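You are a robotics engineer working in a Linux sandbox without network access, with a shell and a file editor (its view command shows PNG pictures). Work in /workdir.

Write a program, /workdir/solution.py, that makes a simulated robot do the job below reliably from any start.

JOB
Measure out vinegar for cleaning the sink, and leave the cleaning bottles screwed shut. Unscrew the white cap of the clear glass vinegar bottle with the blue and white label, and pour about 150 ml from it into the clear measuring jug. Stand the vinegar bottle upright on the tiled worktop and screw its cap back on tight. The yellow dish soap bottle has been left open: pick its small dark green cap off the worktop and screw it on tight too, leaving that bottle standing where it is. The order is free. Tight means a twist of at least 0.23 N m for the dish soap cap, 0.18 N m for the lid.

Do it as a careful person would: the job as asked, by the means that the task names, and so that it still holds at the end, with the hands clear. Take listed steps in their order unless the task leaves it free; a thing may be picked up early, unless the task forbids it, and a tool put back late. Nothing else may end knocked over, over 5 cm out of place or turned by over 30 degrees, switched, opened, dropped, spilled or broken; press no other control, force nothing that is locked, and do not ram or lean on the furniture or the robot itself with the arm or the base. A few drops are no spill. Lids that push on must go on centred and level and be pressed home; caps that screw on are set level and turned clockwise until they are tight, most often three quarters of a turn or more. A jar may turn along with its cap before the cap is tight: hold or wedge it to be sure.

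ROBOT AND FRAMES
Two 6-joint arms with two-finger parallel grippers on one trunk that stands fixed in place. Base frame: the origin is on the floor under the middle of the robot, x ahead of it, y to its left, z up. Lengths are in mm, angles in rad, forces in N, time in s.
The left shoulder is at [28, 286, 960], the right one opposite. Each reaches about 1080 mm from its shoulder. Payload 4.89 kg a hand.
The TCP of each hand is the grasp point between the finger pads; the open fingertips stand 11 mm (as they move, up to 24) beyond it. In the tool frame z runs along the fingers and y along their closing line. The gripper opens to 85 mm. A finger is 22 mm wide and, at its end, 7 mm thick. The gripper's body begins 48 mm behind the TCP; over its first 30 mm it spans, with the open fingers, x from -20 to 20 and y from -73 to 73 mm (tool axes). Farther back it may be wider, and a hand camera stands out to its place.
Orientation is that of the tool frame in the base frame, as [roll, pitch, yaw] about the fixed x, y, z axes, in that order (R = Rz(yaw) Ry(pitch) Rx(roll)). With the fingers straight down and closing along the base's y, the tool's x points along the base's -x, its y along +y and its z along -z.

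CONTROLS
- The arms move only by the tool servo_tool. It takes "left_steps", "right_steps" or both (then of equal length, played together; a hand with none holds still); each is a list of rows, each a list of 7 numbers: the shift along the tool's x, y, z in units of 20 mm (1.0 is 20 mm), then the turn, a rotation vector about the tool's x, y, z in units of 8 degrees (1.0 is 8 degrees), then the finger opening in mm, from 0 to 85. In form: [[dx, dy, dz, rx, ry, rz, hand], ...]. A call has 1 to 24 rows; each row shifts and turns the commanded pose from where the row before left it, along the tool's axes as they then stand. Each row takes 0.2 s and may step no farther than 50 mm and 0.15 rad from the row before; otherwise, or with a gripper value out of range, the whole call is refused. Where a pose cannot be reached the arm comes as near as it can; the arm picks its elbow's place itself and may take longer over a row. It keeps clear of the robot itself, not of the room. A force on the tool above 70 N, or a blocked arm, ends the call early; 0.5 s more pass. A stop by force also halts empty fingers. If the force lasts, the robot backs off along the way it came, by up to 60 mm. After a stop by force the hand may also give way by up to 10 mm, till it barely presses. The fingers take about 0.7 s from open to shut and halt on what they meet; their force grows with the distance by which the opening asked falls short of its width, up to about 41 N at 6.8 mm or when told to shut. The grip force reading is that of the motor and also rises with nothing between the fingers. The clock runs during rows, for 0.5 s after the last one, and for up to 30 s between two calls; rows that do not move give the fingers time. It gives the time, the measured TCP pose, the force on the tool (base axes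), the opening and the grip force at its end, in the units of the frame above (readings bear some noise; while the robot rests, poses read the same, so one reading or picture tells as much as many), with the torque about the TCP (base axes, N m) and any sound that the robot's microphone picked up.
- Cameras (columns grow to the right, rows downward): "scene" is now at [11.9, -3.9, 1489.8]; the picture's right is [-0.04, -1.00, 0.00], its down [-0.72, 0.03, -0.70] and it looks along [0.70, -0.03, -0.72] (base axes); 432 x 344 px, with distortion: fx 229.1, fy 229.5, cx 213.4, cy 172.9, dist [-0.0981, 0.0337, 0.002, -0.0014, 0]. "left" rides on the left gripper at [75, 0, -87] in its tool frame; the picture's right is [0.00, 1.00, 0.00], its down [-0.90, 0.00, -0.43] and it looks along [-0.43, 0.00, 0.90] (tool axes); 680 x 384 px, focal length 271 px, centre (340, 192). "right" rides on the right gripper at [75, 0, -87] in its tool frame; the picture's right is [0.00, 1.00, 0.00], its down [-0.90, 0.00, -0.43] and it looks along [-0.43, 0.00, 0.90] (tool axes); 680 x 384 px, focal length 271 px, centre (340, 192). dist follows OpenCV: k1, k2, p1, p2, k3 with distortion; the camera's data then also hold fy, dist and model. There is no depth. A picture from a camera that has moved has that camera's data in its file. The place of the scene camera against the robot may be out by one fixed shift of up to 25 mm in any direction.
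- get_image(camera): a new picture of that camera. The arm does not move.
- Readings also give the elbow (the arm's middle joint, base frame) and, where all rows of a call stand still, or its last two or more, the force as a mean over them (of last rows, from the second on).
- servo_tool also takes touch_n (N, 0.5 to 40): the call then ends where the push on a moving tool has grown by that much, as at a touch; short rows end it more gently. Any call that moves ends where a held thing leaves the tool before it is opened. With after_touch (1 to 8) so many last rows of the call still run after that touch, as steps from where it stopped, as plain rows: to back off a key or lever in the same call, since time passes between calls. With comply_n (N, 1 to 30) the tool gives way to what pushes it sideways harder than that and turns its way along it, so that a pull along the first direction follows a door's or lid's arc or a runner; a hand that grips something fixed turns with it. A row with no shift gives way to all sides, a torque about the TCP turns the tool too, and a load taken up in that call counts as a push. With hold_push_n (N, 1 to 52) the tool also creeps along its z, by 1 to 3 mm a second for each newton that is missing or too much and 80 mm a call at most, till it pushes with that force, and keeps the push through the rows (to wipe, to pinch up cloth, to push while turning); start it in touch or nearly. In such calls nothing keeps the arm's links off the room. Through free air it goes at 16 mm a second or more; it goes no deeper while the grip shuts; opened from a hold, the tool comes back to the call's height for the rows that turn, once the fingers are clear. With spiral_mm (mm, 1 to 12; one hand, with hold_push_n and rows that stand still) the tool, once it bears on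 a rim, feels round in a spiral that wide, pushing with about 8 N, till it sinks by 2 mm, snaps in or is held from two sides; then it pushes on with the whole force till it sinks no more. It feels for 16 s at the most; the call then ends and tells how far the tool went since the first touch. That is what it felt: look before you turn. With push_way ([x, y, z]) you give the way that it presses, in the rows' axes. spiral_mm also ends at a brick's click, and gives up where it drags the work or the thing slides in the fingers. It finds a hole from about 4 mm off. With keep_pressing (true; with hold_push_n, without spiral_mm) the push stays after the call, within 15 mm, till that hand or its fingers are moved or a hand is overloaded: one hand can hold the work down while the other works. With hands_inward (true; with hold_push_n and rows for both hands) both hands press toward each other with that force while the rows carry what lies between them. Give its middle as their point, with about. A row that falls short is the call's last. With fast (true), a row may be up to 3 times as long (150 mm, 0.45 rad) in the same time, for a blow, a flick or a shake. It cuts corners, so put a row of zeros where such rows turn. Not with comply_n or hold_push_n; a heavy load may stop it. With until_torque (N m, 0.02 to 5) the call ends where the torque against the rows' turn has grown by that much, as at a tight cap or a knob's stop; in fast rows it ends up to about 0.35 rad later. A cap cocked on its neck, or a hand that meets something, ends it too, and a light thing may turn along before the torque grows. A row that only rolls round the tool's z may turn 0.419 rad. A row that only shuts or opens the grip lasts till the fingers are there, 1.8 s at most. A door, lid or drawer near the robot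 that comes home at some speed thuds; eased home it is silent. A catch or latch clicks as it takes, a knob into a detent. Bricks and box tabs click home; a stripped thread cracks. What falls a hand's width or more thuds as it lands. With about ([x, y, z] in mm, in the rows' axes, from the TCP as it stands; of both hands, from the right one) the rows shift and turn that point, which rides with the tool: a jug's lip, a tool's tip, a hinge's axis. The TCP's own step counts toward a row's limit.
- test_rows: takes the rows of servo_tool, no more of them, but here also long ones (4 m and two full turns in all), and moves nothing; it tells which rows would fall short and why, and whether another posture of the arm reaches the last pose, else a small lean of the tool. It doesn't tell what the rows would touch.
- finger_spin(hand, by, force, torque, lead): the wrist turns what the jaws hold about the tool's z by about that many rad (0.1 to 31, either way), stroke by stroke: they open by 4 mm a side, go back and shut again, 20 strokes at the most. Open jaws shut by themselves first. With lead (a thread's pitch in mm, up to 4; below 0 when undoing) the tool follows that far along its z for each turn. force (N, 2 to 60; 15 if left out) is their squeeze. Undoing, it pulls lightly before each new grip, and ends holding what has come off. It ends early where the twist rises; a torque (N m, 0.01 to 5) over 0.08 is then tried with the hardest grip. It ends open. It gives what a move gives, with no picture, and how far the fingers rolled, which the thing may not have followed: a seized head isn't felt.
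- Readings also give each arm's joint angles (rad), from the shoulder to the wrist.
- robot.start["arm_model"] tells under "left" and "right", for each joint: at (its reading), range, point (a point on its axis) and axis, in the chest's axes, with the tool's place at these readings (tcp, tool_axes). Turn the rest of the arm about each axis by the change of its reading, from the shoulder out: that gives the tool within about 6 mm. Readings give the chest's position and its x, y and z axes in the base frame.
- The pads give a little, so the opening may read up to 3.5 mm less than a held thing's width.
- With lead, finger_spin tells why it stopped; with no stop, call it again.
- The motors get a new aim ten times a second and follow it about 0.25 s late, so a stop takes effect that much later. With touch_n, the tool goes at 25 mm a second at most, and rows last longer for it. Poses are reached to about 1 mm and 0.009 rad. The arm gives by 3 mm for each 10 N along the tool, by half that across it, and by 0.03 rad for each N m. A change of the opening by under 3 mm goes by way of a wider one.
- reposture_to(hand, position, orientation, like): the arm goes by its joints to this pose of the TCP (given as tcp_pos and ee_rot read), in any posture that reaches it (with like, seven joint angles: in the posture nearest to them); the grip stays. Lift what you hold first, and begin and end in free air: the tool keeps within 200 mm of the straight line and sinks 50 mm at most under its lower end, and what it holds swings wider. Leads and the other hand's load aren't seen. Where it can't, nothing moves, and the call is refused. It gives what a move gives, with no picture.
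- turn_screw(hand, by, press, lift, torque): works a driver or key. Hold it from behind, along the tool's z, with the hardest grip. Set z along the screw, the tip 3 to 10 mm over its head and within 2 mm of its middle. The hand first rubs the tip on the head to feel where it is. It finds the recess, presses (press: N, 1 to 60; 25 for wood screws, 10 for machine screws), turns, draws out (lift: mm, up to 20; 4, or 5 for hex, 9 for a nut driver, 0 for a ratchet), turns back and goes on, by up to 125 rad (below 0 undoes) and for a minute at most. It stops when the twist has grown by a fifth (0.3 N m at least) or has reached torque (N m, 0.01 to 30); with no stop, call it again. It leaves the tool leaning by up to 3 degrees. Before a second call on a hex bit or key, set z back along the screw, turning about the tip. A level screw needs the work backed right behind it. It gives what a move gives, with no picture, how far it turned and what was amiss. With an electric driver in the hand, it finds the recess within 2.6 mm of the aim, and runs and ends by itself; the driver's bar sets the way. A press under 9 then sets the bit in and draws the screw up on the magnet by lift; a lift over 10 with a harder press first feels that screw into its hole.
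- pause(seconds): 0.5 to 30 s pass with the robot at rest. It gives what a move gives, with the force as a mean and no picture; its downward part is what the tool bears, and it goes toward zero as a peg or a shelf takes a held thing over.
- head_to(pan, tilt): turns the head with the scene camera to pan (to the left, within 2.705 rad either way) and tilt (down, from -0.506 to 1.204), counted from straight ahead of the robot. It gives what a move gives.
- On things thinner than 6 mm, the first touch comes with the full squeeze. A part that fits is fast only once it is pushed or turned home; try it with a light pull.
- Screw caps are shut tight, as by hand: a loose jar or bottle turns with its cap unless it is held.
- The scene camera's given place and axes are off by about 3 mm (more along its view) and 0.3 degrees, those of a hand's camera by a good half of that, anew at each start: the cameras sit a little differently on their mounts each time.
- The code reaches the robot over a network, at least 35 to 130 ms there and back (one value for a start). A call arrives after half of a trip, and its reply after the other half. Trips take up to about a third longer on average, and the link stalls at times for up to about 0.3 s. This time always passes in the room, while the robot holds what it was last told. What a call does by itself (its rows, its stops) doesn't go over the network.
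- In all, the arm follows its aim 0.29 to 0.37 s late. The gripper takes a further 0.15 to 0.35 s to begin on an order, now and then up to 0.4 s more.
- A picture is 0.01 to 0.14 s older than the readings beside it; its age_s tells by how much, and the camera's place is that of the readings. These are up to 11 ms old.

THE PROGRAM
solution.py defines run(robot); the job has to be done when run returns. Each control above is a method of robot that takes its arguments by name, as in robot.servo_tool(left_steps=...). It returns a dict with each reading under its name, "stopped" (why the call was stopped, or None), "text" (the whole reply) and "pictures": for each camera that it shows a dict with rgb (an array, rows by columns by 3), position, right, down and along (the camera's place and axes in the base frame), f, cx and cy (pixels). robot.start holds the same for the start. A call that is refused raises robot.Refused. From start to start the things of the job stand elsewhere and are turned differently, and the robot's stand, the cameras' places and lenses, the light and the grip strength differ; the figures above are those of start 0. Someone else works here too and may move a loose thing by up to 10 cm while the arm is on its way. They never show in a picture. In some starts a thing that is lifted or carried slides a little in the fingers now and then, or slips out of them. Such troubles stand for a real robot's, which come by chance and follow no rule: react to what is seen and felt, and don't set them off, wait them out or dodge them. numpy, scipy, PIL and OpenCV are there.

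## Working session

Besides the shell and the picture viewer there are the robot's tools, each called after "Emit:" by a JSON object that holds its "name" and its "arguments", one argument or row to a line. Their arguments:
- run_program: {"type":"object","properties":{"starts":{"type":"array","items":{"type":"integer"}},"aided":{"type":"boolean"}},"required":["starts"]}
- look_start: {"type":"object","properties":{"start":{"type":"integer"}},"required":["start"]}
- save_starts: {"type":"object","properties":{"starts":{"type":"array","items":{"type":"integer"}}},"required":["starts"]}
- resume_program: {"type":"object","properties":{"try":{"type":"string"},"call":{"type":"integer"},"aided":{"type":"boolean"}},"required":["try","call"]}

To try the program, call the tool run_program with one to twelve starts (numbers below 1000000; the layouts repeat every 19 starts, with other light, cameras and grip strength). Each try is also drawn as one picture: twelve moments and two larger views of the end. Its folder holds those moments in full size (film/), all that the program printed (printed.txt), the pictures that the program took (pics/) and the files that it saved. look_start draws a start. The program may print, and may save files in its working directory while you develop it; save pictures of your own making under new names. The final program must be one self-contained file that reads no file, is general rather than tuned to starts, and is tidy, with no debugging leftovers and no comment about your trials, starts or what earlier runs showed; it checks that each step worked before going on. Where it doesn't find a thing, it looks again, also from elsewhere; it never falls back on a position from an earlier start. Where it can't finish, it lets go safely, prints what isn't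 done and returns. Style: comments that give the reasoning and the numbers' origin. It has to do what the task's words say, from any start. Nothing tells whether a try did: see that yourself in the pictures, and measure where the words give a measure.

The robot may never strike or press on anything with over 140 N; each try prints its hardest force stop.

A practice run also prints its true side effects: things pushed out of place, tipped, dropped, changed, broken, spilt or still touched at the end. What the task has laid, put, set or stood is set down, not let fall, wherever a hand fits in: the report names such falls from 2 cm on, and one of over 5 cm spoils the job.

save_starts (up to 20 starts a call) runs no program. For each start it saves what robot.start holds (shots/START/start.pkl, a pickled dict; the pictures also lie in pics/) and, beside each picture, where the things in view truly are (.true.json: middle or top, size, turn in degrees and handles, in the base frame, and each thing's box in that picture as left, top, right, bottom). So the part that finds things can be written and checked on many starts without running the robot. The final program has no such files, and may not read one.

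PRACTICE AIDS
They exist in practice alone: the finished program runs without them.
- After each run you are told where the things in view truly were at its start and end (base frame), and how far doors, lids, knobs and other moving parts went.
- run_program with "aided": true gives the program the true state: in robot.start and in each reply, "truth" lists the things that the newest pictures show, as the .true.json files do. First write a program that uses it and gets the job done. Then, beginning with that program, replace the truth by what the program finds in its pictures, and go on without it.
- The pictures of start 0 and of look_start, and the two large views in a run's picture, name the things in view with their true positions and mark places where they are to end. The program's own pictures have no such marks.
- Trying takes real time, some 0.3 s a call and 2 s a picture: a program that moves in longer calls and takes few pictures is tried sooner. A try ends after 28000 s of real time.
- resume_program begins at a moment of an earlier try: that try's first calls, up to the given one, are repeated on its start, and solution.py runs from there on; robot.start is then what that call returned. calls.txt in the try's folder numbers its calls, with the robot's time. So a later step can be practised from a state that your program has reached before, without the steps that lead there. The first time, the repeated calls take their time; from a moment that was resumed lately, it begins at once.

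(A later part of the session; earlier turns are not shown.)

```bash
cd /workdir && sed -n 1,520p solution.py
```

```text
"""Pour 150 ml of vinegar into the measuring jug and leave both cleaning bottles screwed shut.

The right hand holds a bottle from the side, so that it cannot turn, while the left hand works its
cap from above. Things are found by matching their outlines in the hand cameras' pictures, and are
looked at again before each grasp. The amount poured is the weight that the bottle loses.

Lengths are in mm, angles in rad and forces in N, in the base frame unless a comment says
otherwise. A pose is (point, axes), with the tool's axes as columns; a place is (x, y).
"""
import math
from dataclasses import dataclass

import cv2
import numpy as np
from scipy.spatial.transform import Rotation

UP = np.array([0.0, 0.0, 1.0])
TOP = 903.0                      # height of the worktop; the things' heights count from it
CAP_HAND, BOTTLE_HAND = "left", "right"
OTHER = {"left": "right", "right": "left"}


class Trouble(Exception):
    """A step did not work out."""


class NoWay(Trouble):
    """An arm has no clear way to where it should go; it has not moved."""


# ---------------------------------------------------------------------------- geometry

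def rot(vector):
    return Rotation.from_rotvec(vector).as_matrix()


def rotvec(matrix):
    return Rotation.from_matrix(matrix).as_rotvec()


def arc_cos(cosine):
    return math.acos(min(1.0, max(-1.0, cosine)))


def heading(angle):
    return np.array([math.cos(angle), math.sin(angle), 0.0])


def above(place, height):
    """The point so high over a place on the worktop."""
    return np.array([place[0], place[1], TOP + height])


def apart(a, b):
    return math.hypot(a[0] - b[0], a[1] - b[1])


def side_axes(azimuth, dip):
    """Tool axes with the fingers along an azimuth, dipped below level, and the camera on top."""
    z = heading(azimuth) * math.cos(dip) - UP * math.sin(dip)
    x = heading(azimuth) * math.sin(dip) + UP * math.cos(dip)
    return np.column_stack([x, np.cross(z, x), z])


def down_axes(yaw, lean=0.0):
    """Tool axes with the fingers down, the camera facing along yaw, leaning that way by lean."""
    return rot(UP * yaw) @ rot([0.0, -lean, 0.0]) @ np.diag([-1.0, 1.0, -1.0])


def between(a, b, step, turn):
    """Poses (point, axes) from a, left out, to b, at most step mm and turn rad apart."""
    shift, swing = b[0] - a[0], rotvec(a[1].T @ b[1])
    n = max(1, math.ceil(np.linalg.norm(shift) / step), math.ceil(np.linalg.norm(swing) / turn))
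    return [(a[0] + shift * i / n, a[1] @ rot(swing * i / n)) for i in range(1, n + 1)]


def shifted(pose, shift):
    return pose[0] + shift, pose[1]


# ---------------------------------------------------------------------------- the arms

# Link lengths as robot.start["arm_model"] gives them.
UPPER_ARM, FOREARM, WRIST_ASIDE, WRIST_LINK, WRIST_TO_TCP = 425.0, 392.0, 134.0, 100.0, 242.0
CAMERA_IN_TOOL = np.array([75.0, 0.0, -87.0])
ARM_BASE = {"left": np.array([60.0, 420.0, 960.0]), "right": np.array([60.0, -420.0, 960.0])}


@dataclass
class Posture:
    """An arm at a pose or, if that is not in reach, about as near to it as the arm comes."""
    in_reach: bool
    joints: list
    elbow: np.ndarray
    wrist: np.ndarray
    inward: np.ndarray      # the axis of shoulder and elbow, pointing toward the trunk


def solve_arm(hand, pose):
    """The posture for a pose.

    The elbow is always up. The bottle hand works with its wrist flipped, so that the forearm
    lies above a level gripper and not below it, where the worktop is.
    """
    point, axes = pose
    side = 1.0 if hand == "right" else -1.0
    flip = -1.0 if hand == BOTTLE_HAND else 1.0
    along = axes[:, 2]
    centre = point - WRIST_TO_TCP * along - ARM_BASE[hand]
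    radius = max(WRIST_ASIDE, math.hypot(centre[0], centre[1]))
    swing = math.atan2(centre[1], centre[0]) - side * math.asin(WRIST_ASIDE / radius)
    out, inward = heading(swing), side * heading(swing + math.pi / 2)
    nod = math.atan2(-flip * along @ out, -flip * along[2])
    link = out * math.cos(nod) - UP * math.sin(nod)
    wrist = centre - WRIST_LINK * link
    far, high = wrist @ out, wrist[2]
    bend = arc_cos((far ** 2 + high ** 2 - UPPER_ARM ** 2 - FOREARM ** 2) / (2 * UPPER_ARM * FOREARM))
    lift = math.atan2(far, high) - math.atan2(FOREARM * math.sin(bend), UPPER_ARM + FOREARM * math.cos(bend))
    pitch = (lift + bend - nod + 1.3) % (2 * math.pi) - 1.3
    yaw = arc_cos(along @ inward)
    roll = side * math.atan2(link @ axes[:, 1], -link @ axes[:, 0])
    # The joints' ranges less a margin. Elbow and wrist also keep off their singular postures, and
    # the wrist's yaw keeps the camera off the forearm.
    in_reach = (radius > WRIST_ASIDE + 40 and -1.5 < lift < 1.8 and 0.2 < bend < 2.75
                and -1.08 < pitch < 4.6 and 0.3 < yaw < 2.55 and abs(roll) < 2.98)
    elbow = UPPER_ARM * (out * math.sin(lift) + UP * math.cos(lift))
    return Posture(in_reach, [side * swing, lift, 0.0, bend, pitch, flip * yaw, roll],
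                   ARM_BASE[hand] + elbow, ARM_BASE[hand] + wrist, inward)


def reaches(hand, poses, spare=0.0):
    """Whether the arm reaches all the poses, with so many mm to spare."""
    outward = (pose[0] - ARM_BASE[hand] for pose in poses)
    return all(solve_arm(hand, shifted(pose, spare * way / np.linalg.norm(way))).in_reach
               for pose, way in zip(poses, outward))


def chain(a, b, radius, n):
    """n balls (x, y, z, radius) from a to b."""
    balls = np.full((n, 4), float(radius))
    balls[:, :3] = a + np.arange(n)[:, None] / max(1, n - 1) * (b - a)
    return balls


def gripper_balls(opening):
    """Balls round the gripper's body, knuckles, fingers and camera, from their given sizes, in the tool's frame."""
    finger, knuckle = opening / 2 + 4.0, 35.0 + opening / 5
    return np.vstack([
        chain(np.array([0, 0, -262.0]), np.array([0, 0, -105.0]), 44, 6),
        chain(np.array([0, -knuckle, -62]), np.array([0, knuckle, -62]), 24, 5),
        [[0, s * (finger + aside), z, 12] for s in (-1, 1) for aside, z in ((0, 6), (2, -12), (9, -32))],
        [[80, 0, -103, 33]]])


def placed(balls, pose):
    """Balls that ride with the tool, in the base frame."""
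    return np.column_stack([pose[0] + balls[:, :3] @ pose[1].T, balls[:, 3]])


def arm_balls(hand, pose, opening):
    """Balls round a whole arm. The links' radii and side offsets are measured from pictures."""
    posture = solve_arm(hand, pose)
    elbow, wrist, inward = posture.elbow, posture.wrist, posture.inward
    centre = pose[0] - WRIST_TO_TCP * pose[1][:, 2]
    return np.vstack([
        chain(ARM_BASE[hand] + 138 * inward, elbow + 138 * inward, 60, 8),
        chain(elbow + 155 * inward, elbow, 66, 4),
        chain(elbow + 7 * inward, wrist - 127 * inward, 48, 12),
        chain(wrist - 145 * inward, wrist, 46, 5),
        chain(wrist + 0.2 * (wrist - centre), centre, 46, 4),
        placed(gripper_balls(opening), pose)])


def rolled_down(point, roll):
    """The cap hand's pose, fingers down at a point, with its last joint at roll."""
    reach = point - ARM_BASE[CAP_HAND]
    radius = max(WRIST_ASIDE, math.hypot(reach[0], reach[1]))
    return point, down_axes(math.atan2(reach[1], reach[0]) + math.asin(WRIST_ASIDE / radius) + roll)


def gap_to_posts(balls, posts):
    """The least distance from balls to upright cylinders (x, y, radius, z of the top)."""
    if len(posts) == 0:
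        return math.inf
    posts = np.asarray(posts, float)
    aside = np.linalg.norm(balls[:, None, :2] - posts[:, :2], axis=2) - posts[:, 2]
    over = balls[:, 2:3] - posts[:, 3]
    outside = np.hypot(np.maximum(aside, 0), np.maximum(over, 0))
    return (outside + np.minimum(np.maximum(aside, over), 0) - balls[:, 3:]).min()


def gap_between(a, b):
    """The least distance between the balls of two arms, less the 15 mm that the robot itself insists on."""
    return (np.linalg.norm(a[:, None, :3] - b[:, :3], axis=2) - a[:, 3:] - b[:, 3]).min() - 15.0


def hidden(eye, points, balls):
    """Which of the points lie behind a ball, seen from eye."""
    rays, centres = points - eye, balls[:, :3] - eye
    far = np.linalg.norm(rays, axis=1)[:, None]
    along = rays @ centres.T / far
    aside = (centres ** 2).sum(axis=1) - along ** 2
    return ((aside < balls[:, 3] ** 2) & (along > 0) & (along < far)).any(axis=1)


# ---------------------------------------------------------------------------- the things

# Colours are taken from logarithms, as (brightness, red - green, green - blue, teal), so that
# exposure and colour cast drop out of a difference. A cue weighs the step from outside an outline
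# to inside it; its weights are about one over the step that the thing makes.
PLAIN = (0, 0, 0, 0)
BRIGHTER, DARKER = (6, 0, 0, 0), (-6, 0, 0, 0)
GREYER = (0, -12, -12, 0)        # glass and label against the reddish tiles
LESS_RED = (0, -12, 0, 0)
YELLOWER = (0, 0, 3, 0)
GREENER = (0, 0, 0, 4)


def wall(low, high, n, cue=PLAIN):
    """n samples on either flank of a round wall from low to high, each given as (radius, height).

    A sample is (radius, height, slope, flank, angle from the side that faces the camera, cue).
    """
    slope = (high[0] - low[0]) / (high[1] - low[1])
    heights = low[1] + (np.arange(n) + 0.5) / n * (high[1] - low[1])
    return [(low[0] + slope * (z - low[1]), z, slope, flank, 0.0, *cue) for z in heights for flank in (-1, 1)]


def arc(radius, height, n, cue=PLAIN, span=2.8, middle=0.0):
    """n samples on a level circle, by default on its half that faces the camera."""
    return [(radius, height, 0.0, 0, middle + span * ((i + 0.5) / n - 0.5), *cue) for i in range(n)]


def far_arc(radius, height, n, cue=PLAIN, span=3.3):
    return arc(radius, height, n, cue, span, math.pi)


@dataclass(frozen=True, eq=False)
class Thing:
    """A round thing of the job. All sizes are measured from pictures."""
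    name: str
    height: float
    width: float
    hull: tuple      # (radius, height) of upright cylinders that enclose it
    outline: list
    sure: float      # a match this good is the thing: midway between its own and the clutter's


@dataclass(frozen=True, eq=False)
class Cap(Thing):
    gripped: list    # what the fingers leave in sight of its outline
    hollow: list     # its inner rim and floor, which show if it lies upside down
    rounding: float  # by how much its rounded top edge draws the outline's match toward the camera
    depth: float     # how far it sinks over the neck before the thread begins
    torque: float    # half as much again as the job asks: the wrist's reading has 0.03 N m of noise


@dataclass(frozen=True, eq=False)
class Bottle(Thing):
    cap: Cap
    open_top: list   # outlines for a close look from above
    shut_top: list


WHITE_CAP = Cap(
    "white cap", 18.0, 32.0, hull=((16, 18),), sure=0.42, rounding=1.7, depth=11.0, torque=0.29,
    outline=arc(16, 0, 8) + wall((16, 1), (16, 17), 2) + arc(15.3, 17.5, 8) + far_arc(15.7, 17.5, 14, LESS_RED),
    gripped=arc(16, 0.5, 14, span=2.2) + far_arc(15, 17, 14, span=2.4),
    hollow=arc(14.2, 18, 8, DARKER, span=2.0) + far_arc(13.5, 2, 8, span=2.0))
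GREEN_CAP = Cap(
    "green cap", 16.0, 27.0, hull=((14, 16),), sure=0.48, rounding=0.5, depth=9.5, torque=0.345,
    outline=arc(13.5, 0, 10, GREENER) + wall((13.5, 1), (13.5, 15), 2, GREENER) + far_arc(13, 15, 12, GREENER),
    gripped=arc(13.5, 0.5, 14, span=2.2) + far_arc(12.8, 15.5, 14, span=2.4),
    hollow=arc(11.7, 16, 8, DARKER, span=2.0) + far_arc(11, 2, 8, span=2.0))
VINEGAR = Bottle(
    "vinegar bottle", 233.0, 66.0, hull=((34, 150), (26, 185), (17, 237)), sure=0.31, cap=WHITE_CAP,
    outline=(arc(32, 2, 10, GREYER) + wall((33, 5), (33, 120), 12, GREYER)     # foot and label
             + arc(33, 120, 6) + far_arc(30, 122, 6)                           # the label's blue top line
             + wall((32, 135), (14, 190), 5)                                   # shoulder
             + arc(16, 214, 4, BRIGHTER) + wall((16, 215), (16, 235), 2, BRIGHTER)
             + far_arc(15, 235, 6, BRIGHTER)),                                 # white cap
    open_top=(arc(16, 215, 14, BRIGHTER, span=3.2) + arc(13.5, 218, 14, DARKER)    # white collar
              + arc(10.5, 232, 8, BRIGHTER) + far_arc(12.8, 232, 14)),             # glass rim
    shut_top=arc(16, 214, 12) + wall((16, 214), (16, 233), 4) + arc(15.3, 235, 8) + far_arc(15.3, 234, 20))
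SOAP = Bottle(
    "dish soap bottle", 186.0, 60.0, hull=((31, 145), (15, 190)), sure=0.38, cap=GREEN_CAP,
    outline=(arc(29.5, 1, 8) + wall((30, 5), (30, 110), 8)
             + arc(30, 40, 6, BRIGHTER, span=2.2) + arc(30, 110, 8, YELLOWER, span=2.4)    # white label
             + wall((29, 125), (12, 158), 4, YELLOWER) + wall((10.5, 168), (10.5, 186), 2, YELLOWER)),
    open_top=arc(8.2, 186, 24, DARKER, span=2 * math.pi) + far_arc(10.3, 186, 12, YELLOWER),
    shut_top=[(radius, 173 + height, *rest) for radius, height, *rest in GREEN_CAP.outline])
JUG = Thing(
    "measuring jug", 145.0, 120.0, hull=((60, 145),), sure=0.3,
    outline=(arc(48.5, 1, 14, GREYER) + far_arc(48, 3, 12) + wall((49, 5), (59, 144), 10, GREYER)
             + arc(59, 144, 12) + far_arc(59, 145, 16, GREYER)))
THREAD_PITCH = 3.0               # the usual pitch of such bottle caps
# Straight edges (from, to) on the left of a jug whose handle points along x: the handle's upright
# and level bars, and the spout's flank.
JUG_EDGES = (((95, 8, 40), (95, 8, 120)), ((92, 10, 132), (64, 10, 132)), ((-48, 34, 145), (-74, 3, 143)))


# ---------------------------------------------------------------------------- seeing

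class View:
    """A picture from a hand at a pose, ready for matching outlines; balls cover the robot in it."""

    def __init__(self, picture, pose, mount_error, balls):
        self.tcp, self.tool_axes = pose
        self.eye = np.array(picture["position"], float) + self.tool_axes @ mount_error
        self.axes = np.array([picture["right"], picture["down"], picture["along"]], float)
        self.focal = picture["f"]
        self.middle = np.array([picture["cx"], picture["cy"]]) - 0.5      # pixel 0 spans 0 to 1
        # The offset of 20 keeps the logarithm from swelling the grain in the shadows.
        red, green, blue = cv2.split(np.log(cv2.GaussianBlur(np.float32(picture["rgb"]), (0, 0), 0.8) + 20))
        self.colour = cv2.merge([(red + green + blue) / 3, red - green, green - blue,
                                 green - red - abs(green - blue)])
        # Edges as (cos, sin) of twice their normal's angle, so that either polarity counts and
        # clutter averages out. Slopes under 3 % a pixel, about the grain, count less.
        dx, dy = (cv2.Sobel(self.colour, -1, *order, scale=1 / 8) * np.float32([1, 2, 2, 0])
                  for order in ((1, 0), (0, 1)))
        xx, yy, xy = (dx * dx).sum(axis=2), (dy * dy).sum(axis=2), (dx * dy).sum(axis=2)
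        power = xx + yy + 0.03 ** 2
        self.edges = cv2.GaussianBlur(cv2.merge([(xx - yy) / power, 2 * xy / power]), (0, 0), 0.8)
        # What the robot covers, tested at every fourth pixel, and the picture's border tell nothing.
        rows, columns = red.shape
        v, u = np.mgrid[1.5:rows:4, 1.5:columns:4]
        rays = np.dstack([u - self.middle[0], v - self.middle[1], np.full(u.shape, self.focal)]) @ self.axes
        covered = hidden(self.eye, self.eye + 10 * rays.reshape(-1, 3), balls).reshape(u.shape)
        self.free = cv2.resize(np.float32(~covered), (columns, rows))
        self.free[:3] = self.free[-3:] = self.free[:, :3] = self.free[:, -3:] = 0

    def pixels(self, points):
        seen = (points - self.eye) @ self.axes.T
        return np.float32(self.middle + self.focal * seen[..., :2] / np.maximum(seen[..., 2:], 1.0))

    def along(self, points, tangents, cues, real=True):
        """Sums over curves (rows of points) that have their inside on the left: of the samples
        in sight, of their edges, of the samples with a cue, and of their cues."""
        def sample(layer, pixels):
            return cv2.remap(layer, pixels, None, cv2.INTER_LINEAR)

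        at = self.pixels(points)
        way = self.pixels(points + tangents) - at
        out = way[..., ::-1] * np.float32([-1, 1]) / (np.linalg.norm(way, axis=2, keepdims=True) + 1e-6)
        edges = sample(self.edges, at)
        edge = edges[..., 0] * (out[..., 0] ** 2 - out[..., 1] ** 2) + edges[..., 1] * 2 * out.prod(axis=2)
        step = sample(self.colour, at - 2 * out) - sample(self.colour, at + 2 * out)
        seen = sample(self.free, at) * real
        terms = 1, edge, np.any(cues, axis=-1), np.tanh((step * cues).sum(axis=2))
        return np.array([(seen * term).sum(axis=1) for term in terms]) / points.shape[1]

    def round_thing(self, outline, feet):
        """The same sums for an upright round thing with the middle of its foot at each of feet."""
        outline = np.array(outline)
        (radius, height, slope, flank, angle), cues = outline.T[:5], outline[:, 5:]
        x, y, z = (self.eye - feet).T[..., None]
        # A line of sight grazes a cone at the angle with this cosine.
        grazing = (radius + slope * (z - height)) / (np.hypot(x, y) + 1e-6)
        angle = np.arctan2(y, x) + angle + flank * np.arccos(np.clip(grazing, -1, 1))
        cos, sin, level = np.cos(angle), np.sin(angle), flank == 0
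        points = feet[:, None] + np.dstack(np.broadcast_arrays(radius * cos, radius * sin, height))
        tangents = np.dstack(np.broadcast_arrays(
            flank * slope * cos - level * sin, flank * slope * sin + level * cos, flank))
        return self.along(points, tangents, cues, level | (abs(grazing) < 1))


def merit(sums, strict=False):
    """How well curves match, up to 1, from the views' sums.

    It is the mean edge; a quarter of a curve or more counts as blank, so that a glimpse can't win.
    Unless strict, it loses little where colours tell nothing, as in an overexposed picture.
    """
    seen, edge, cued, cue = sum(sums)
    agreement = (cue + 1e-6) / (cued + 1e-6)
    share = 0.2 + agreement if strict else 0.8 + agreement / 2
    return edge / (np.maximum(seen, 0.5) + 0.25) * np.clip(share, 0, 1)


def match(views, outline, feet, strict=False):
    return np.concatenate([merit([view.round_thing(outline, some) for view in views], strict)
                           for some in np.array_split(feet, 1 + len(feet) // 4000)])


def in_sight(views, thing, place):
    """Whether the views would show about half of a thing at a place, enough to tell if it is there."""
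    return sum(view.round_thing(thing.outline, above(place, 0)[None])[0, 0] for view in views) > 0.45


def lattice(low, high, step):
    """Points on the worktop between two corners."""
    x, y = np.mgrid[low[0]:high[0]:step, low[1]:high[1]:step]
    return np.column_stack([x.ravel(), y.ravel(), np.full(x.size, TOP)])


def best_near(views, outline, place, reach, step, strict=False):
    """(merit, place) of an outline's best match within reach of a place."""
    feet = lattice(place - reach, place + reach + step / 2, step)
    merits = match(views, outline, feet, strict)
    return merits.max(), feet[merits.argmax(), :2]


def best_among(views, outline, feet):
    """The same among coarse feet, of which the four best that lie apart are refined."""
    merits, peaks = match(views, outline, feet), []
    for _ in range(4):
        peak = feet[merits.argmax()]
        peaks.append(best_near(views, outline, peak[:2], 5.0, 0.5))
        merits[np.linalg.norm(feet - peak, axis=1) < 12] = -1
    return max(peaks, key=lambda p: p[0])


def find_handle(views, place):
    """The azimuth of the jug's handle, or None unless one side beats all others by a quarter."""
    azimuths = np.radians(np.arange(0, 360, 1.5))
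    turns = Rotation.from_rotvec(np.outer(-azimuths, UP)).as_matrix()
    edges = [np.linspace(a, b, 6) for a, b in JUG_EDGES]
    edges += [edge[::-1] * [1, -1, 1] for edge in edges]
    points = above(place, 0) + np.vstack(edges) @ turns
    tangents = np.vstack([np.gradient(edge, axis=0) for edge in edges]) @ turns
    merits = merit(view.along(points, tangents, GREYER) for view in views)
    best = azimuths[merits.argmax()]
    rival = merits[np.cos(azimuths - best) < math.cos(0.4)].max()
    return best if merits.max() > max(0.12, 1.25 * rival) else None


def find_worktop(views):
    """(x of the worktop's front edge, y of its left end), or None.

    They are the outermost straight lines at which reddish tiles meet grey. At the front that is
    the lower edge of the tiled face, 60 mm down.
    """
    def outermost(points, tangent):
        merits = merit([view.along(points, np.array(tangent), GREYER) for view in views], strict=True)
        return points[np.argmax(merits > 0.6 * merits.max()), 0] if merits.max() > 0.2 else None

    x, y = np.mgrid[250.0:750:2, -400.0:500:10]
    front = outermost(np.dstack([x, y, np.full(x.shape, TOP - 60)]), (0, 1, 0))
    if front is None:
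        return None
    y, x = np.mgrid[1000.0:350:-2, front[0] + 20:front[0] + 260:5]
    end = outermost(np.dstack([x, y, np.full(x.shape, TOP)]), (1, 0, 0))
    return None if end is None else (front[0], end[1])


# ---------------------------------------------------------------------------- driving the robot

class Hands:
    """The robot's controls in terms of poses in the base frame."""

    def __init__(self, robot):
        self.robot = robot
        self.reading = dict(robot.start)
        self.opening = {"left": 85.0, "right": 85.0}
        # Rows go on from the commanded pose, not from the measured one, so it is kept here.
        self.aim = {hand: self.pose(hand) for hand in self.opening}

    def call(self, control, **arguments):
        """Use a control. A refused call may have been broken off half way, so the poses are then
        read anew; one that moves nothing is simply repeated."""
        try:
            reply = getattr(self.robot, control)(**arguments)
        except self.robot.Refused:
            if control not in ("pause", "get_image"):
                self.call("pause", seconds=0.5)
                self.aim = {hand: self.pose(hand) for hand in self.aim}
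                raise
            reply = getattr(self.robot, control)(**arguments)
        self.reading.update(reply)
        return reply

    def pose(self, hand):
        return (np.array(self.reading[hand + "_tcp_pos"], float),
                Rotation.from_euler("xyz", self.reading[hand + "_ee_rot"]).as_matrix())

    def width(self, hand):
        return self.reading[hand + "_grip_width"]

    def roll(self, hand):
        return self.reading[hand + "_joint angles"][-1]

    def moment(self, hand):
        return np.linalg.norm(self.reading[hand + "_moment"])

    def force(self, hand, seconds):
        """The mean force on the resting hand; its noise is about 0.14 / sqrt(seconds)."""
        return np.array(self.call("pause", seconds=seconds)[hand + "_mean force"])

    def weigh(self, hand, seconds):
        return -self.force(hand, seconds)[2]

    def follow(self, hand, poses, **options):
        """Go through poses, one a row. Returns why the robot stopped early, or None."""
        for first in range(0, len(poses), 24):
            rows, (point, axes) = [], self.aim[hand]
            for next_point, next_axes in poses[first:first + 24]:
                shift = axes.T @ (next_point - point) / 20.0
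                swing = rotvec(axes.T @ next_axes) / math.radians(8.0)
                rows.append([*shift.tolist(), *swing.tolist(), self.opening[hand]])
                point, axes = next_point, next_axes
            reply = self.call("servo_tool", **{hand + "_steps": rows}, **options)
            # A row that falls short ends the call too, without counting as a stop.
            stopped = reply["stopped"] or ("a row fell short" if "out of reach" in reply["text"] else None)
            self.aim[hand] = self.pose(hand) if stopped or "hold_push_n" in options else (point, axes)
            if stopped:
                return stopped
        return None

    def line(self, hand, pose, step=35.0, turn=0.13, **options):
        """Go straight to a pose; two rows at rest let the arm, 0.3 s late, catch up."""
        return self.follow(hand, between(self.aim[hand], pose, step, turn) + [pose] * 2, **options)

    def centre(self, hand, pose):
        """Work off the joints' play of about 1 mm by the measured pose."""
        for _ in range(4):
            point, axes = self.pose(hand)
            miss, swing = pose[0] - point, rotvec(pose[1] @ axes.T)
            if math.hypot(miss[0], miss[1]) < 0.6 and np.linalg.norm(swing) < 0.01:
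                break
            aim = self.aim[hand]
            self.line(hand, (aim[0] + 0.7 * miss, rot(0.7 * swing) @ aim[1]))
```

Emit:
{"name": "run_program", "arguments": {
  "starts": [186,187,188,189,190,191,192,193,194,195,196,197]
}}

```text
start 186: the program ran to its end; ended at 693 s after 205 calls; force stops 0; side effects: none; picture: runs/046_start186/film.png
truly, at the start (base frame, mm): vinegar bottle middle [558.0, 75.0, 1019.0], turned 168.0 degrees; measuring jug middle [508.0, -184.0, 975.0], turned -172.0 degrees; tiled worktop top [770.0, -30.0, 903.0], turned -90.0 degrees; dish soap bottle middle [663.0, 163.0, 996.0], turned 110.0 degrees; lid middle [558.0, 75.0, 1130.0], turned 168.0 degrees
truly, at the end (base frame, mm): vinegar bottle middle [592.0, 324.0, 1019.0], turned 163.0 degrees; measuring jug middle [508.0, -184.0, 975.0], turned -172.0 degrees; tiled worktop top [770.0, -30.0, 903.0], turned -90.0 degrees; dish soap bottle middle [665.0, 161.0, 996.0], turned 107.0 degrees; lid middle [592.0, 324.0, 1131.0], turned -150.0 degrees; kettle lid middle [796.0, 544.0, 1118.0], turned to -0.0 degrees (shut 0.0, open 82.0); dish soap cap middle [665.0, 161.0, 1084.0], turned 143.0 degrees; kettle switch middle [722.0, 462.0, 941.0], turned to 0.0 degrees (shut 0.0, open 14.0); kettle middle [805.0, 517.0, 1017.0], turned -70.0 degrees; kettle base middle [794.0, 547.0, 914.0], turned -70.0 degrees
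truly, parts that move: kettle lid turns from 0 (shut) to 82 (open) degrees: -0 at the start, -0 to -0 on the way, -0 at the end; kettle switch turns from 0 (shut) to 14 (open) degrees: 0 at the start, 0 to 0 on the way, 0 at the end; left low cupboard door turns from 0 (shut) to 108 (open) degrees: 0 at the start, 0 to 0 on the way, 0 at the end; food waste caddy lid turns from 0 (shut) to 108 (open) degrees: -0 at the start, -0 to -0 on the way, -0 at the end
Poured 150 ml by weight. All done.

start 187: the program ran to its end; ended at 626 s after 191 calls; force stops 0; side effects: none; picture: runs/046_start187/film.png
truly, at the start (base frame, mm): vinegar bottle middle [566.0, 63.0, 1019.0], turned 41.0 degrees; measuring jug middle [581.0, -78.0, 975.0], turned -13.0 degrees; tiled worktop top [820.0, 20.0, 903.0], turned -90.0 degrees; dish soap bottle middle [680.0, 346.0, 996.0], turned -13.0 degrees; lid middle [566.0, 63.0, 1130.0], turned 41.0 degrees; dish soap cap middle [530.0, 250.0, 911.0], turned -90.0 degrees
truly, at the end (base frame, mm): vinegar bottle middle [642.0, 115.0, 1019.0], turned 47.0 degrees; measuring jug middle [581.0, -78.0, 975.0], turned -13.0 degrees; tiled worktop top [820.0, 20.0, 903.0], turned -90.0 degrees; dish soap bottle middle [680.0, 345.0, 996.0], turned -13.0 degrees; dish soap cap middle [680.0, 345.0, 1084.0], turned 168.0 degrees; kettle lid middle [846.0, 594.0, 1118.0], turned to -0.0 degrees (shut 0.0, open 82.0); kettle switch middle [772.0, 512.0, 941.0], turned to 0.0 degrees (shut 0.0, open 14.0); kettle middle [855.0, 567.0, 1017.0], turned -70.0 degrees; lid middle [642.0, 115.0, 1131.0], turned 77.0 degrees; kettle base middle [844.0, 597.0, 914.0], turned -70.0 degrees
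truly, parts that move: kettle lid turns from 0 (shut) to 82 (open) degrees: -0 at the start, -0 to -0 on the way, -0 at the end; kettle switch turns from 0 (shut) to 14 (open) degrees: 0 at the start, 0 to 0 on the way, 0 at the end; food waste caddy lid turns from 0 (shut) to 108 (open) degrees: -0 at the start, -0 to -0 on the way, -0 at the end
Poured 157 ml by weight. All done.

start 188: the program ran to its end; ended at 640 s after 189 calls; force stops 0; side effects: none; picture: runs/046_start188/film.png
truly, at the start (base frame, mm): vinegar bottle middle [596.0, 52.0, 1019.0], turned -77.0 degrees; measuring jug middle [536.0, -188.0, 975.0], turned 142.0 degrees; tiled worktop top [770.0, -30.0, 903.0], turned -90.0 degrees; dish soap bottle middle [622.0, 214.0, 996.0], turned 171.0 degrees; lid middle [596.0, 52.0, 1130.0], turned -77.0 degrees; dish soap cap middle [480.0, 200.0, 911.0], turned -90.0 degrees
truly, at the end (base frame, mm): vinegar bottle middle [598.0, 50.0, 1019.0], turned -60.0 degrees; measuring jug middle [536.0, -188.0, 975.0], turned 142.0 degrees; tiled worktop top [770.0, -30.0, 903.0], turned -90.0 degrees; dish soap bottle middle [622.0, 214.0, 996.0], turned 171.0 degrees; dish soap cap middle [622.0, 214.0, 1084.0], turned 147.0 degrees; kettle lid middle [796.0, 544.0, 1118.0], turned to -0.0 degrees (shut 0.0, open 82.0); kettle switch middle [722.0, 462.0, 941.0], turned to 0.0 degrees (shut 0.0, open 14.0); kettle middle [805.0, 517.0, 1017.0], turned -70.0 degrees; lid middle [598.0, 50.0, 1131.0], turned -36.0 degrees; kettle base middle [794.0, 547.0, 914.0], turned -70.0 degrees
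truly, parts that move: kettle lid turns from 0 (shut) to 82 (open) degrees: -0 at the start, -0 to -0 on the way, -0 at the end; kettle switch turns from 0 (shut) to 14 (open) degrees: 0 at the start, 0 to 0 on the way, 0 at the end; food waste caddy lid turns from 0 (shut) to 108 (open) degrees: -0 at the start, -0 to -0 on the way, -0 at the end
Poured 148 ml by weight. All done.

start 189: the program ran to its end; ended at 596 s after 195 calls; force stops 0; side effects: none; picture: runs/046_start189/film.png
truly, at the start (base frame, mm): vinegar bottle middle [633.0, 171.0, 1019.0], turned -3.0 degrees; measuring jug middle [540.0, -132.0, 975.0], turned 25.0 degrees; tiled worktop top [820.0, 20.0, 903.0], turned -90.0 degrees; dish soap bottle middle [755.0, 200.0, 996.0], turned 148.0 degrees; lid middle [633.0, 171.0, 1130.0], turned -3.0 degrees; dish soap cap middle [530.0, 250.0, 911.0], turned -90.0 degrees
truly, at the end (base frame, mm): vinegar bottle middle [644.0, 329.0, 1019.0], turned 37.0 degrees; measuring jug middle [540.0, -132.0, 975.0], turned 25.0 degrees; tiled worktop top [820.0, 20.0, 903.0], turned -90.0 degrees; dish soap bottle middle [755.0, 202.0, 996.0], turned 149.0 degrees; lid middle [644.0, 329.0, 1131.0], turned 41.0 degrees; kettle lid middle [846.0, 594.0, 1118.0], turned to -0.0 degrees (shut 0.0, open 82.0); kettle switch middle [772.0, 512.0, 941.0], turned to 0.0 degrees (shut 0.0, open 14.0); dish soap cap middle [755.0, 202.0, 1084.0], turned 140.0 degrees; kettle middle [855.0, 567.0, 1017.0], turned -70.0 degrees; kettle base middle [844.0, 597.0, 914.0], turned -70.0 degrees
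truly, parts that move: kettle lid turns from 0 (shut) to 82 (open) degrees: -0 at the start, -0 to -0 on the way, -0 at the end; kettle switch turns from 0 (shut) to 14 (open) degrees: 0 at the start, 0 to 0 on the way, 0 at the end; food waste caddy lid turns from 0 (shut) to 108 (open) degrees: -0 at the start, -0 to -0 on the way, -0 at the end; left low cupboard door turns from 0 (shut) to 108 (open) degrees: 0 at the start, 0 to 0 on the way, 0 at the end
Poured 146 ml by weight. All done.

start 190: the program ran to its end; ended at 588 s after 176 calls; force stops 0; side effects: none; picture: runs/046_start190/film.png
truly, at the start (base frame, mm): vinegar bottle middle [594.0, -32.0, 1019.0], turned -110.0 degrees; measuring jug middle [591.0, -341.0, 975.0], turned -105.0 degrees; tiled worktop top [820.0, -30.0, 903.0], turned -90.0 degrees; dish soap bottle middle [751.0, 108.0, 996.0], turned 129.0 degrees; lid middle [594.0, -32.0, 1130.0], turned -110.0 degrees
truly, at the end (base frame, mm): vinegar bottle middle [539.0, 42.0, 1019.0], turned -110.0 degrees; measuring jug middle [591.0, -341.0, 975.0], turned -105.0 degrees; tiled worktop top [820.0, -30.0, 903.0], turned -90.0 degrees; dish soap bottle middle [750.0, 108.0, 996.0], turned 130.0 degrees; kettle lid middle [846.0, 544.0, 1118.0], turned to -0.0 degrees (shut 0.0, open 82.0); kettle switch middle [772.0, 462.0, 941.0], turned to 0.0 degrees (shut 0.0, open 14.0); lid middle [539.0, 42.0, 1131.0], turned -79.0 degrees; kettle middle [855.0, 517.0, 1017.0], turned -70.0 degrees; dish soap cap middle [750.0, 108.0, 1084.0], turned 154.0 degrees; kettle base middle [844.0, 547.0, 914.0], turned -70.0 degrees
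truly, parts that move: kettle switch turns from 0 (shut) to 14 (open) degrees: 0 at the start, 0 to 0 on the way, 0 at the end; kettle lid turns from 0 (shut) to 82 (open) degrees: -0 at the start, -0 to -0 on the way, -0 at the end; food waste caddy lid turns from 0 (shut) to 108 (open) degrees: -0 at the start, -0 to -0 on the way, -0 at the end
Poured 149 ml by weight. All done.

start 191: the program ran to its end; ended at 658 s after 196 calls; force stops 0; side effects: none; picture: runs/046_start191/film.png
truly, at the start (base frame, mm): vinegar bottle middle [610.0, 113.0, 1019.0], turned 57.0 degrees; measuring jug middle [560.0, -277.0, 975.0], turned -135.0 degrees; tiled worktop top [820.0, 20.0, 903.0], turned -90.0 degrees; dish soap bottle middle [761.0, 279.0, 996.0], turned -14.0 degrees; lid middle [610.0, 113.0, 1130.0], turned 57.0 degrees; dish soap cap middle [530.0, 250.0, 911.0], turned -90.0 degrees
truly, at the end (base frame, mm): vinegar bottle middle [537.0, 80.0, 1019.0], turned 57.0 degrees; measuring jug middle [560.0, -277.0, 975.0], turned -135.0 degrees; tiled worktop top [820.0, 20.0, 903.0], turned -90.0 degrees; dish soap bottle middle [761.0, 279.0, 996.0], turned -12.0 degrees; kettle lid middle [846.0, 594.0, 1118.0], turned to -0.0 degrees (shut 0.0, open 82.0); dish soap cap middle [761.0, 279.0, 1084.0], turned 168.0 degrees; kettle switch middle [772.0, 512.0, 941.0], turned to 0.0 degrees (shut 0.0, open 14.0); kettle middle [855.0, 567.0, 1017.0], turned -70.0 degrees; lid middle [537.0, 80.0, 1131.0], turned 92.0 degrees; kettle base middle [844.0, 597.0, 914.0], turned -70.0 degrees
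truly, parts that move: kettle lid turns from 0 (shut) to 82 (open) degrees: -0 at the start, -0 to -0 on the way, -0 at the end; kettle switch turns from 0 (shut) to 14 (open) degrees: 0 at the start, 0 to 0 on the way, 0 at the end; food waste caddy lid turns from 0 (shut) to 108 (open) degrees: -0 at the start, -0 to -0 on the way, -0 at the end
Poured 143 ml by weight. All done.

start 192: the program ran to its end; ended at 664 s after 196 calls; force stops 0; side effects: none; picture: runs/046_start192/film.png
truly, at the start (base frame, mm): vinegar bottle middle [634.0, 34.0, 1019.0], turned 138.0 degrees; measuring jug middle [580.0, -200.0, 975.0], turned -157.0 degrees; tiled worktop top [870.0, -30.0, 903.0], turned -90.0 degrees; dish soap bottle middle [660.0, 335.0, 996.0], turned 101.0 degrees; lid middle [634.0, 34.0, 1130.0], turned 138.0 degrees
truly, at the end (base frame, mm): vinegar bottle middle [637.0, 34.0, 1019.0], turned 150.0 degrees; measuring jug middle [580.0, -200.0, 975.0], turned -157.0 degrees; tiled worktop top [870.0, -30.0, 903.0], turned -90.0 degrees; dish soap bottle middle [660.0, 333.0, 996.0], turned 102.0 degrees; dish soap cap middle [660.0, 333.0, 1084.0], turned 158.0 degrees; kettle lid middle [896.0, 544.0, 1118.0], turned to -0.0 degrees (shut 0.0, open 82.0); kettle switch middle [822.0, 462.0, 941.0], turned to 0.0 degrees (shut 0.0, open 14.0); lid middle [637.0, 34.0, 1131.0], turned 158.0 degrees; kettle middle [905.0, 517.0, 1017.0], turned -70.0 degrees; kettle base middle [894.0, 547.0, 914.0], turned -70.0 degrees
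truly, parts that move: kettle lid turns from 0 (shut) to 82 (open) degrees: -0 at the start, -0 to -0 on the way, -0 at the end; kettle switch turns from 0 (shut) to 14 (open) degrees: 0 at the start, 0 to 0 on the way, 0 at the end; food waste caddy lid turns from 0 (shut) to 108 (open) degrees: -0 at the start, -0 to -0 on the way, -0 at the end
Poured 149 ml by weight. All done.

start 193: the program ran to its end; ended at 701 s after 212 calls; force stops 0; side effects: none; picture: runs/046_start193/film.png
truly, at the start (base frame, mm): vinegar bottle middle [508.0, -66.0, 1019.0], turned -142.0 degrees; measuring jug middle [490.0, -277.0, 975.0], turned 74.0 degrees; tiled worktop top [770.0, -80.0, 903.0], turned -90.0 degrees; dish soap bottle middle [612.0, 56.0, 996.0], turned -141.0 degrees; lid middle [508.0, -66.0, 1130.0], turned -142.0 degrees; dish soap cap middle [480.0, 150.0, 911.0], turned -90.0 degrees
truly, at the end (base frame, mm): vinegar bottle middle [579.0, 250.0, 1019.0], turned -143.0 degrees; measuring jug middle [490.0, -277.0, 975.0], turned 74.0 degrees; tiled worktop top [770.0, -80.0, 903.0], turned -90.0 degrees; dish soap bottle middle [612.0, 56.0, 996.0], turned -141.0 degrees; lid middle [579.0, 250.0, 1131.0], turned -72.0 degrees; kettle lid middle [796.0, 494.0, 1118.0], turned to -0.0 degrees (shut 0.0, open 82.0); kettle switch middle [722.0, 412.0, 941.0], turned to 0.0 degrees (shut 0.0, open 14.0); dish soap cap middle [612.0, 56.0, 1084.0], turned 133.0 degrees; kettle middle [805.0, 467.0, 1017.0], turned -70.0 degrees; kettle base middle [794.0, 497.0, 914.0], turned -70.0 degrees
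truly, parts that move: kettle switch turns from 0 (shut) to 14 (open) degrees: 0 at the start, 0 to 0 on the way, 0 at the end; kettle lid turns from 0 (shut) to 82 (open) degrees: -0 at the start, -0 to -0 on the way, -0 at the end; left low cupboard door turns from 0 (shut) to 108 (open) degrees: 0 at the start, 0 to 0 on the way, 0 at the end; food waste caddy lid turns from 0 (shut) to 108 (open) degrees: -0 at the start, -0 to -0 on the way, -0 at the end
Poured 152 ml by weight. All done.

start 194: the program ran to its end; ended at 660 s after 182 calls; force stops 0; side effects: none; picture: runs/046_start194/film.png
truly, at the start (base frame, mm): vinegar bottle middle [600.0, -49.0, 1019.0], turned 29.0 degrees; measuring jug middle [575.0, -339.0, 975.0], turned 67.0 degrees; tiled worktop top [820.0, -30.0, 903.0], turned -90.0 degrees; dish soap bottle middle [719.0, 195.0, 996.0], turned 125.0 degrees; lid middle [600.0, -49.0, 1130.0], turned 29.0 degrees; dish soap cap middle [530.0, 200.0, 911.0], turned -90.0 degrees
truly, at the end (base frame, mm): vinegar bottle middle [600.0, -47.0, 1019.0], turned 29.0 degrees; measuring jug middle [575.0, -339.0, 975.0], turned 67.0 degrees; tiled worktop top [820.0, -30.0, 903.0], turned -90.0 degrees; dish soap bottle middle [719.0, 193.0, 996.0], turned 125.0 degrees; kettle lid middle [846.0, 544.0, 1118.0], turned to -0.0 degrees (shut 0.0, open 82.0); dish soap cap middle [719.0, 193.0, 1084.0], turned 145.0 degrees; lid middle [600.0, -47.0, 1131.0], turned 71.0 degrees; kettle switch middle [772.0, 462.0, 941.0], turned to 0.0 degrees (shut 0.0, open 14.0); kettle middle [855.0, 517.0, 1017.0], turned -70.0 degrees; kettle base middle [844.0, 547.0, 914.0], turned -70.0 degrees
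truly, parts that move: kettle switch turns from 0 (shut) to 14 (open) degrees: 0 at the start, 0 to 0 on the way, 0 at the end; kettle lid turns from 0 (shut) to 82 (open) degrees: -0 at the start, -0 to -0 on the way, -0 at the end; food waste caddy lid turns from 0 (shut) to 108 (open) degrees: -0 at the start, -0 to -0 on the way, -0 at the end
Poured 155 ml by weight. All done.

start 195: the program ran to its end; ended at 594 s after 178 calls; force stops 0; side effects: none; picture: runs/046_start195/film.png
truly, at the start (base frame, mm): vinegar bottle middle [563.0, 29.0, 1019.0], turned 133.0 degrees; measuring jug middle [500.0, -349.0, 975.0], turned -103.0 degrees; tiled worktop top [770.0, -80.0, 903.0], turned -90.0 degrees; dish soap bottle middle [672.0, 68.0, 996.0], turned 97.0 degrees; lid middle [563.0, 29.0, 1130.0], turned 133.0 degrees; dish soap cap middle [480.0, 150.0, 911.0], turned -90.0 degrees
truly, at the end (base frame, mm): vinegar bottle middle [588.0, 252.0, 1019.0], turned 121.0 degrees; measuring jug middle [500.0, -349.0, 975.0], turned -103.0 degrees; tiled worktop top [770.0, -80.0, 903.0], turned -90.0 degrees; dish soap bottle middle [671.0, 69.0, 996.0], turned 98.0 degrees; lid middle [588.0, 252.0, 1131.0], turned -124.0 degrees; kettle lid middle [796.0, 494.0, 1118.0], turned to -0.0 degrees (shut 0.0, open 82.0); kettle switch middle [722.0, 412.0, 941.0], turned to 0.0 degrees (shut 0.0, open 14.0); kettle middle [805.0, 467.0, 1017.0], turned -70.0 degrees; dish soap cap middle [671.0, 69.0, 1084.0], turned 153.0 degrees; kettle base middle [794.0, 497.0, 914.0], turned -70.0 degrees
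truly, parts that move: kettle lid turns from 0 (shut) to 82 (open) degrees: -0 at the start, -0 to -0 on the way, -0 at the end; kettle switch turns from 0 (shut) to 14 (open) degrees: 0 at the start, 0 to 0 on the way, 0 at the end; left low cupboard door turns from 0 (shut) to 108 (open) degrees: 0 at the start, 0 to 0 on the way, 0 at the end; food waste caddy lid turns from 0 (shut) to 108 (open) degrees: -0 at the start, -0 to -0 on the way, -0 at the end
Poured 146 ml by weight. All done.

start 196: the program ran to its end; ended at 648 s after 194 calls; force stops 0; side effects: none; picture: runs/046_start196/film.png
truly, at the start (base frame, mm): vinegar bottle middle [514.0, -85.0, 1019.0], turned 104.0 degrees; measuring jug middle [486.0, -301.0, 975.0], turned -122.0 degrees; tiled worktop top [770.0, -30.0, 903.0], turned -90.0 degrees; dish soap bottle middle [656.0, 110.0, 996.0], turned -26.0 degrees; lid middle [514.0, -85.0, 1130.0], turned 104.0 degrees; dish soap cap middle [480.0, 200.0, 911.0], turned -90.0 degrees
truly, at the end (base frame, mm): vinegar bottle middle [559.0, -95.0, 1019.0], turned 93.0 degrees; measuring jug middle [486.0, -301.0, 975.0], turned -122.0 degrees; tiled worktop top [770.0, -30.0, 903.0], turned -90.0 degrees; dish soap bottle middle [656.0, 110.0, 996.0], turned -26.0 degrees; lid middle [559.0, -95.0, 1131.0], turned 148.0 degrees; kettle lid middle [796.0, 544.0, 1118.0], turned to -0.0 degrees (shut 0.0, open 82.0); kettle switch middle [722.0, 462.0, 941.0], turned to 0.0 degrees (shut 0.0, open 14.0); kettle middle [805.0, 517.0, 1017.0], turned -70.0 degrees; dish soap cap middle [656.0, 110.0, 1084.0], turned 138.0 degrees; kettle base middle [794.0, 547.0, 914.0], turned -70.0 degrees
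truly, parts that move: kettle switch turns from 0 (shut) to 14 (open) degrees: 0 at the start, 0 to 0 on the way, 0 at the end; kettle lid turns from 0 (shut) to 82 (open) degrees: -0 at the start, -0 to -0 on the way, -0 at the end; food waste caddy lid turns from 0 (shut) to 108 (open) degrees: -0 at the start, -0 to -0 on the way, -0 at the end
Poured 145 ml by weight. All done.

start 197: the program ran to its end; ended at 824 s after 276 calls; force stops 0; side effects: none; picture: runs/046_start197/film.png
truly, at the start (base frame, mm): vinegar bottle middle [627.0, 161.0, 1019.0], turned 174.0 degrees; measuring jug middle [572.0, -245.0, 975.0], turned -105.0 degrees; tiled worktop top [820.0, 20.0, 903.0], turned -90.0 degrees; dish soap bottle middle [679.0, 393.0, 996.0], turned -63.0 degrees; lid middle [627.0, 161.0, 1130.0], turned 174.0 degrees; dish soap cap middle [530.0, 250.0, 911.0], turned -90.0 degrees
truly, at the end (base frame, mm): vinegar bottle middle [644.0, 47.0, 1019.0], turned 175.0 degrees; measuring jug middle [572.0, -245.0, 975.0], turned -105.0 degrees; tiled worktop top [820.0, 20.0, 903.0], turned -90.0 degrees; dish soap bottle middle [678.0, 393.0, 996.0], turned -64.0 degrees; dish soap cap middle [678.0, 393.0, 1084.0], turned 172.0 degrees; kettle lid middle [846.0, 594.0, 1118.0], turned to -0.0 degrees (shut 0.0, open 82.0); kettle switch middle [772.0, 512.0, 941.0], turned to 0.0 degrees (shut 0.0, open 14.0); kettle middle [855.0, 567.0, 1017.0], turned -70.0 degrees; lid middle [644.0, 47.0, 1131.0], turned -156.0 degrees; kettle base middle [844.0, 597.0, 914.0], turned -70.0 degrees
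truly, parts that move: kettle lid turns from 0 (shut) to 82 (open) degrees: -0 at the start, -0 to -0 on the way, -0 at the end; kettle switch turns from 0 (shut) to 14 (open) degrees: 0 at the start, 0 to 0 on the way, 0 at the end; food waste caddy lid turns from 0 (shut) to 108 (open) degrees: -0 at the start, -0 to -0 on the way, -0 at the end
Trouble: the white cap does not go over the neck
Poured 147 ml by weight. All done.
```

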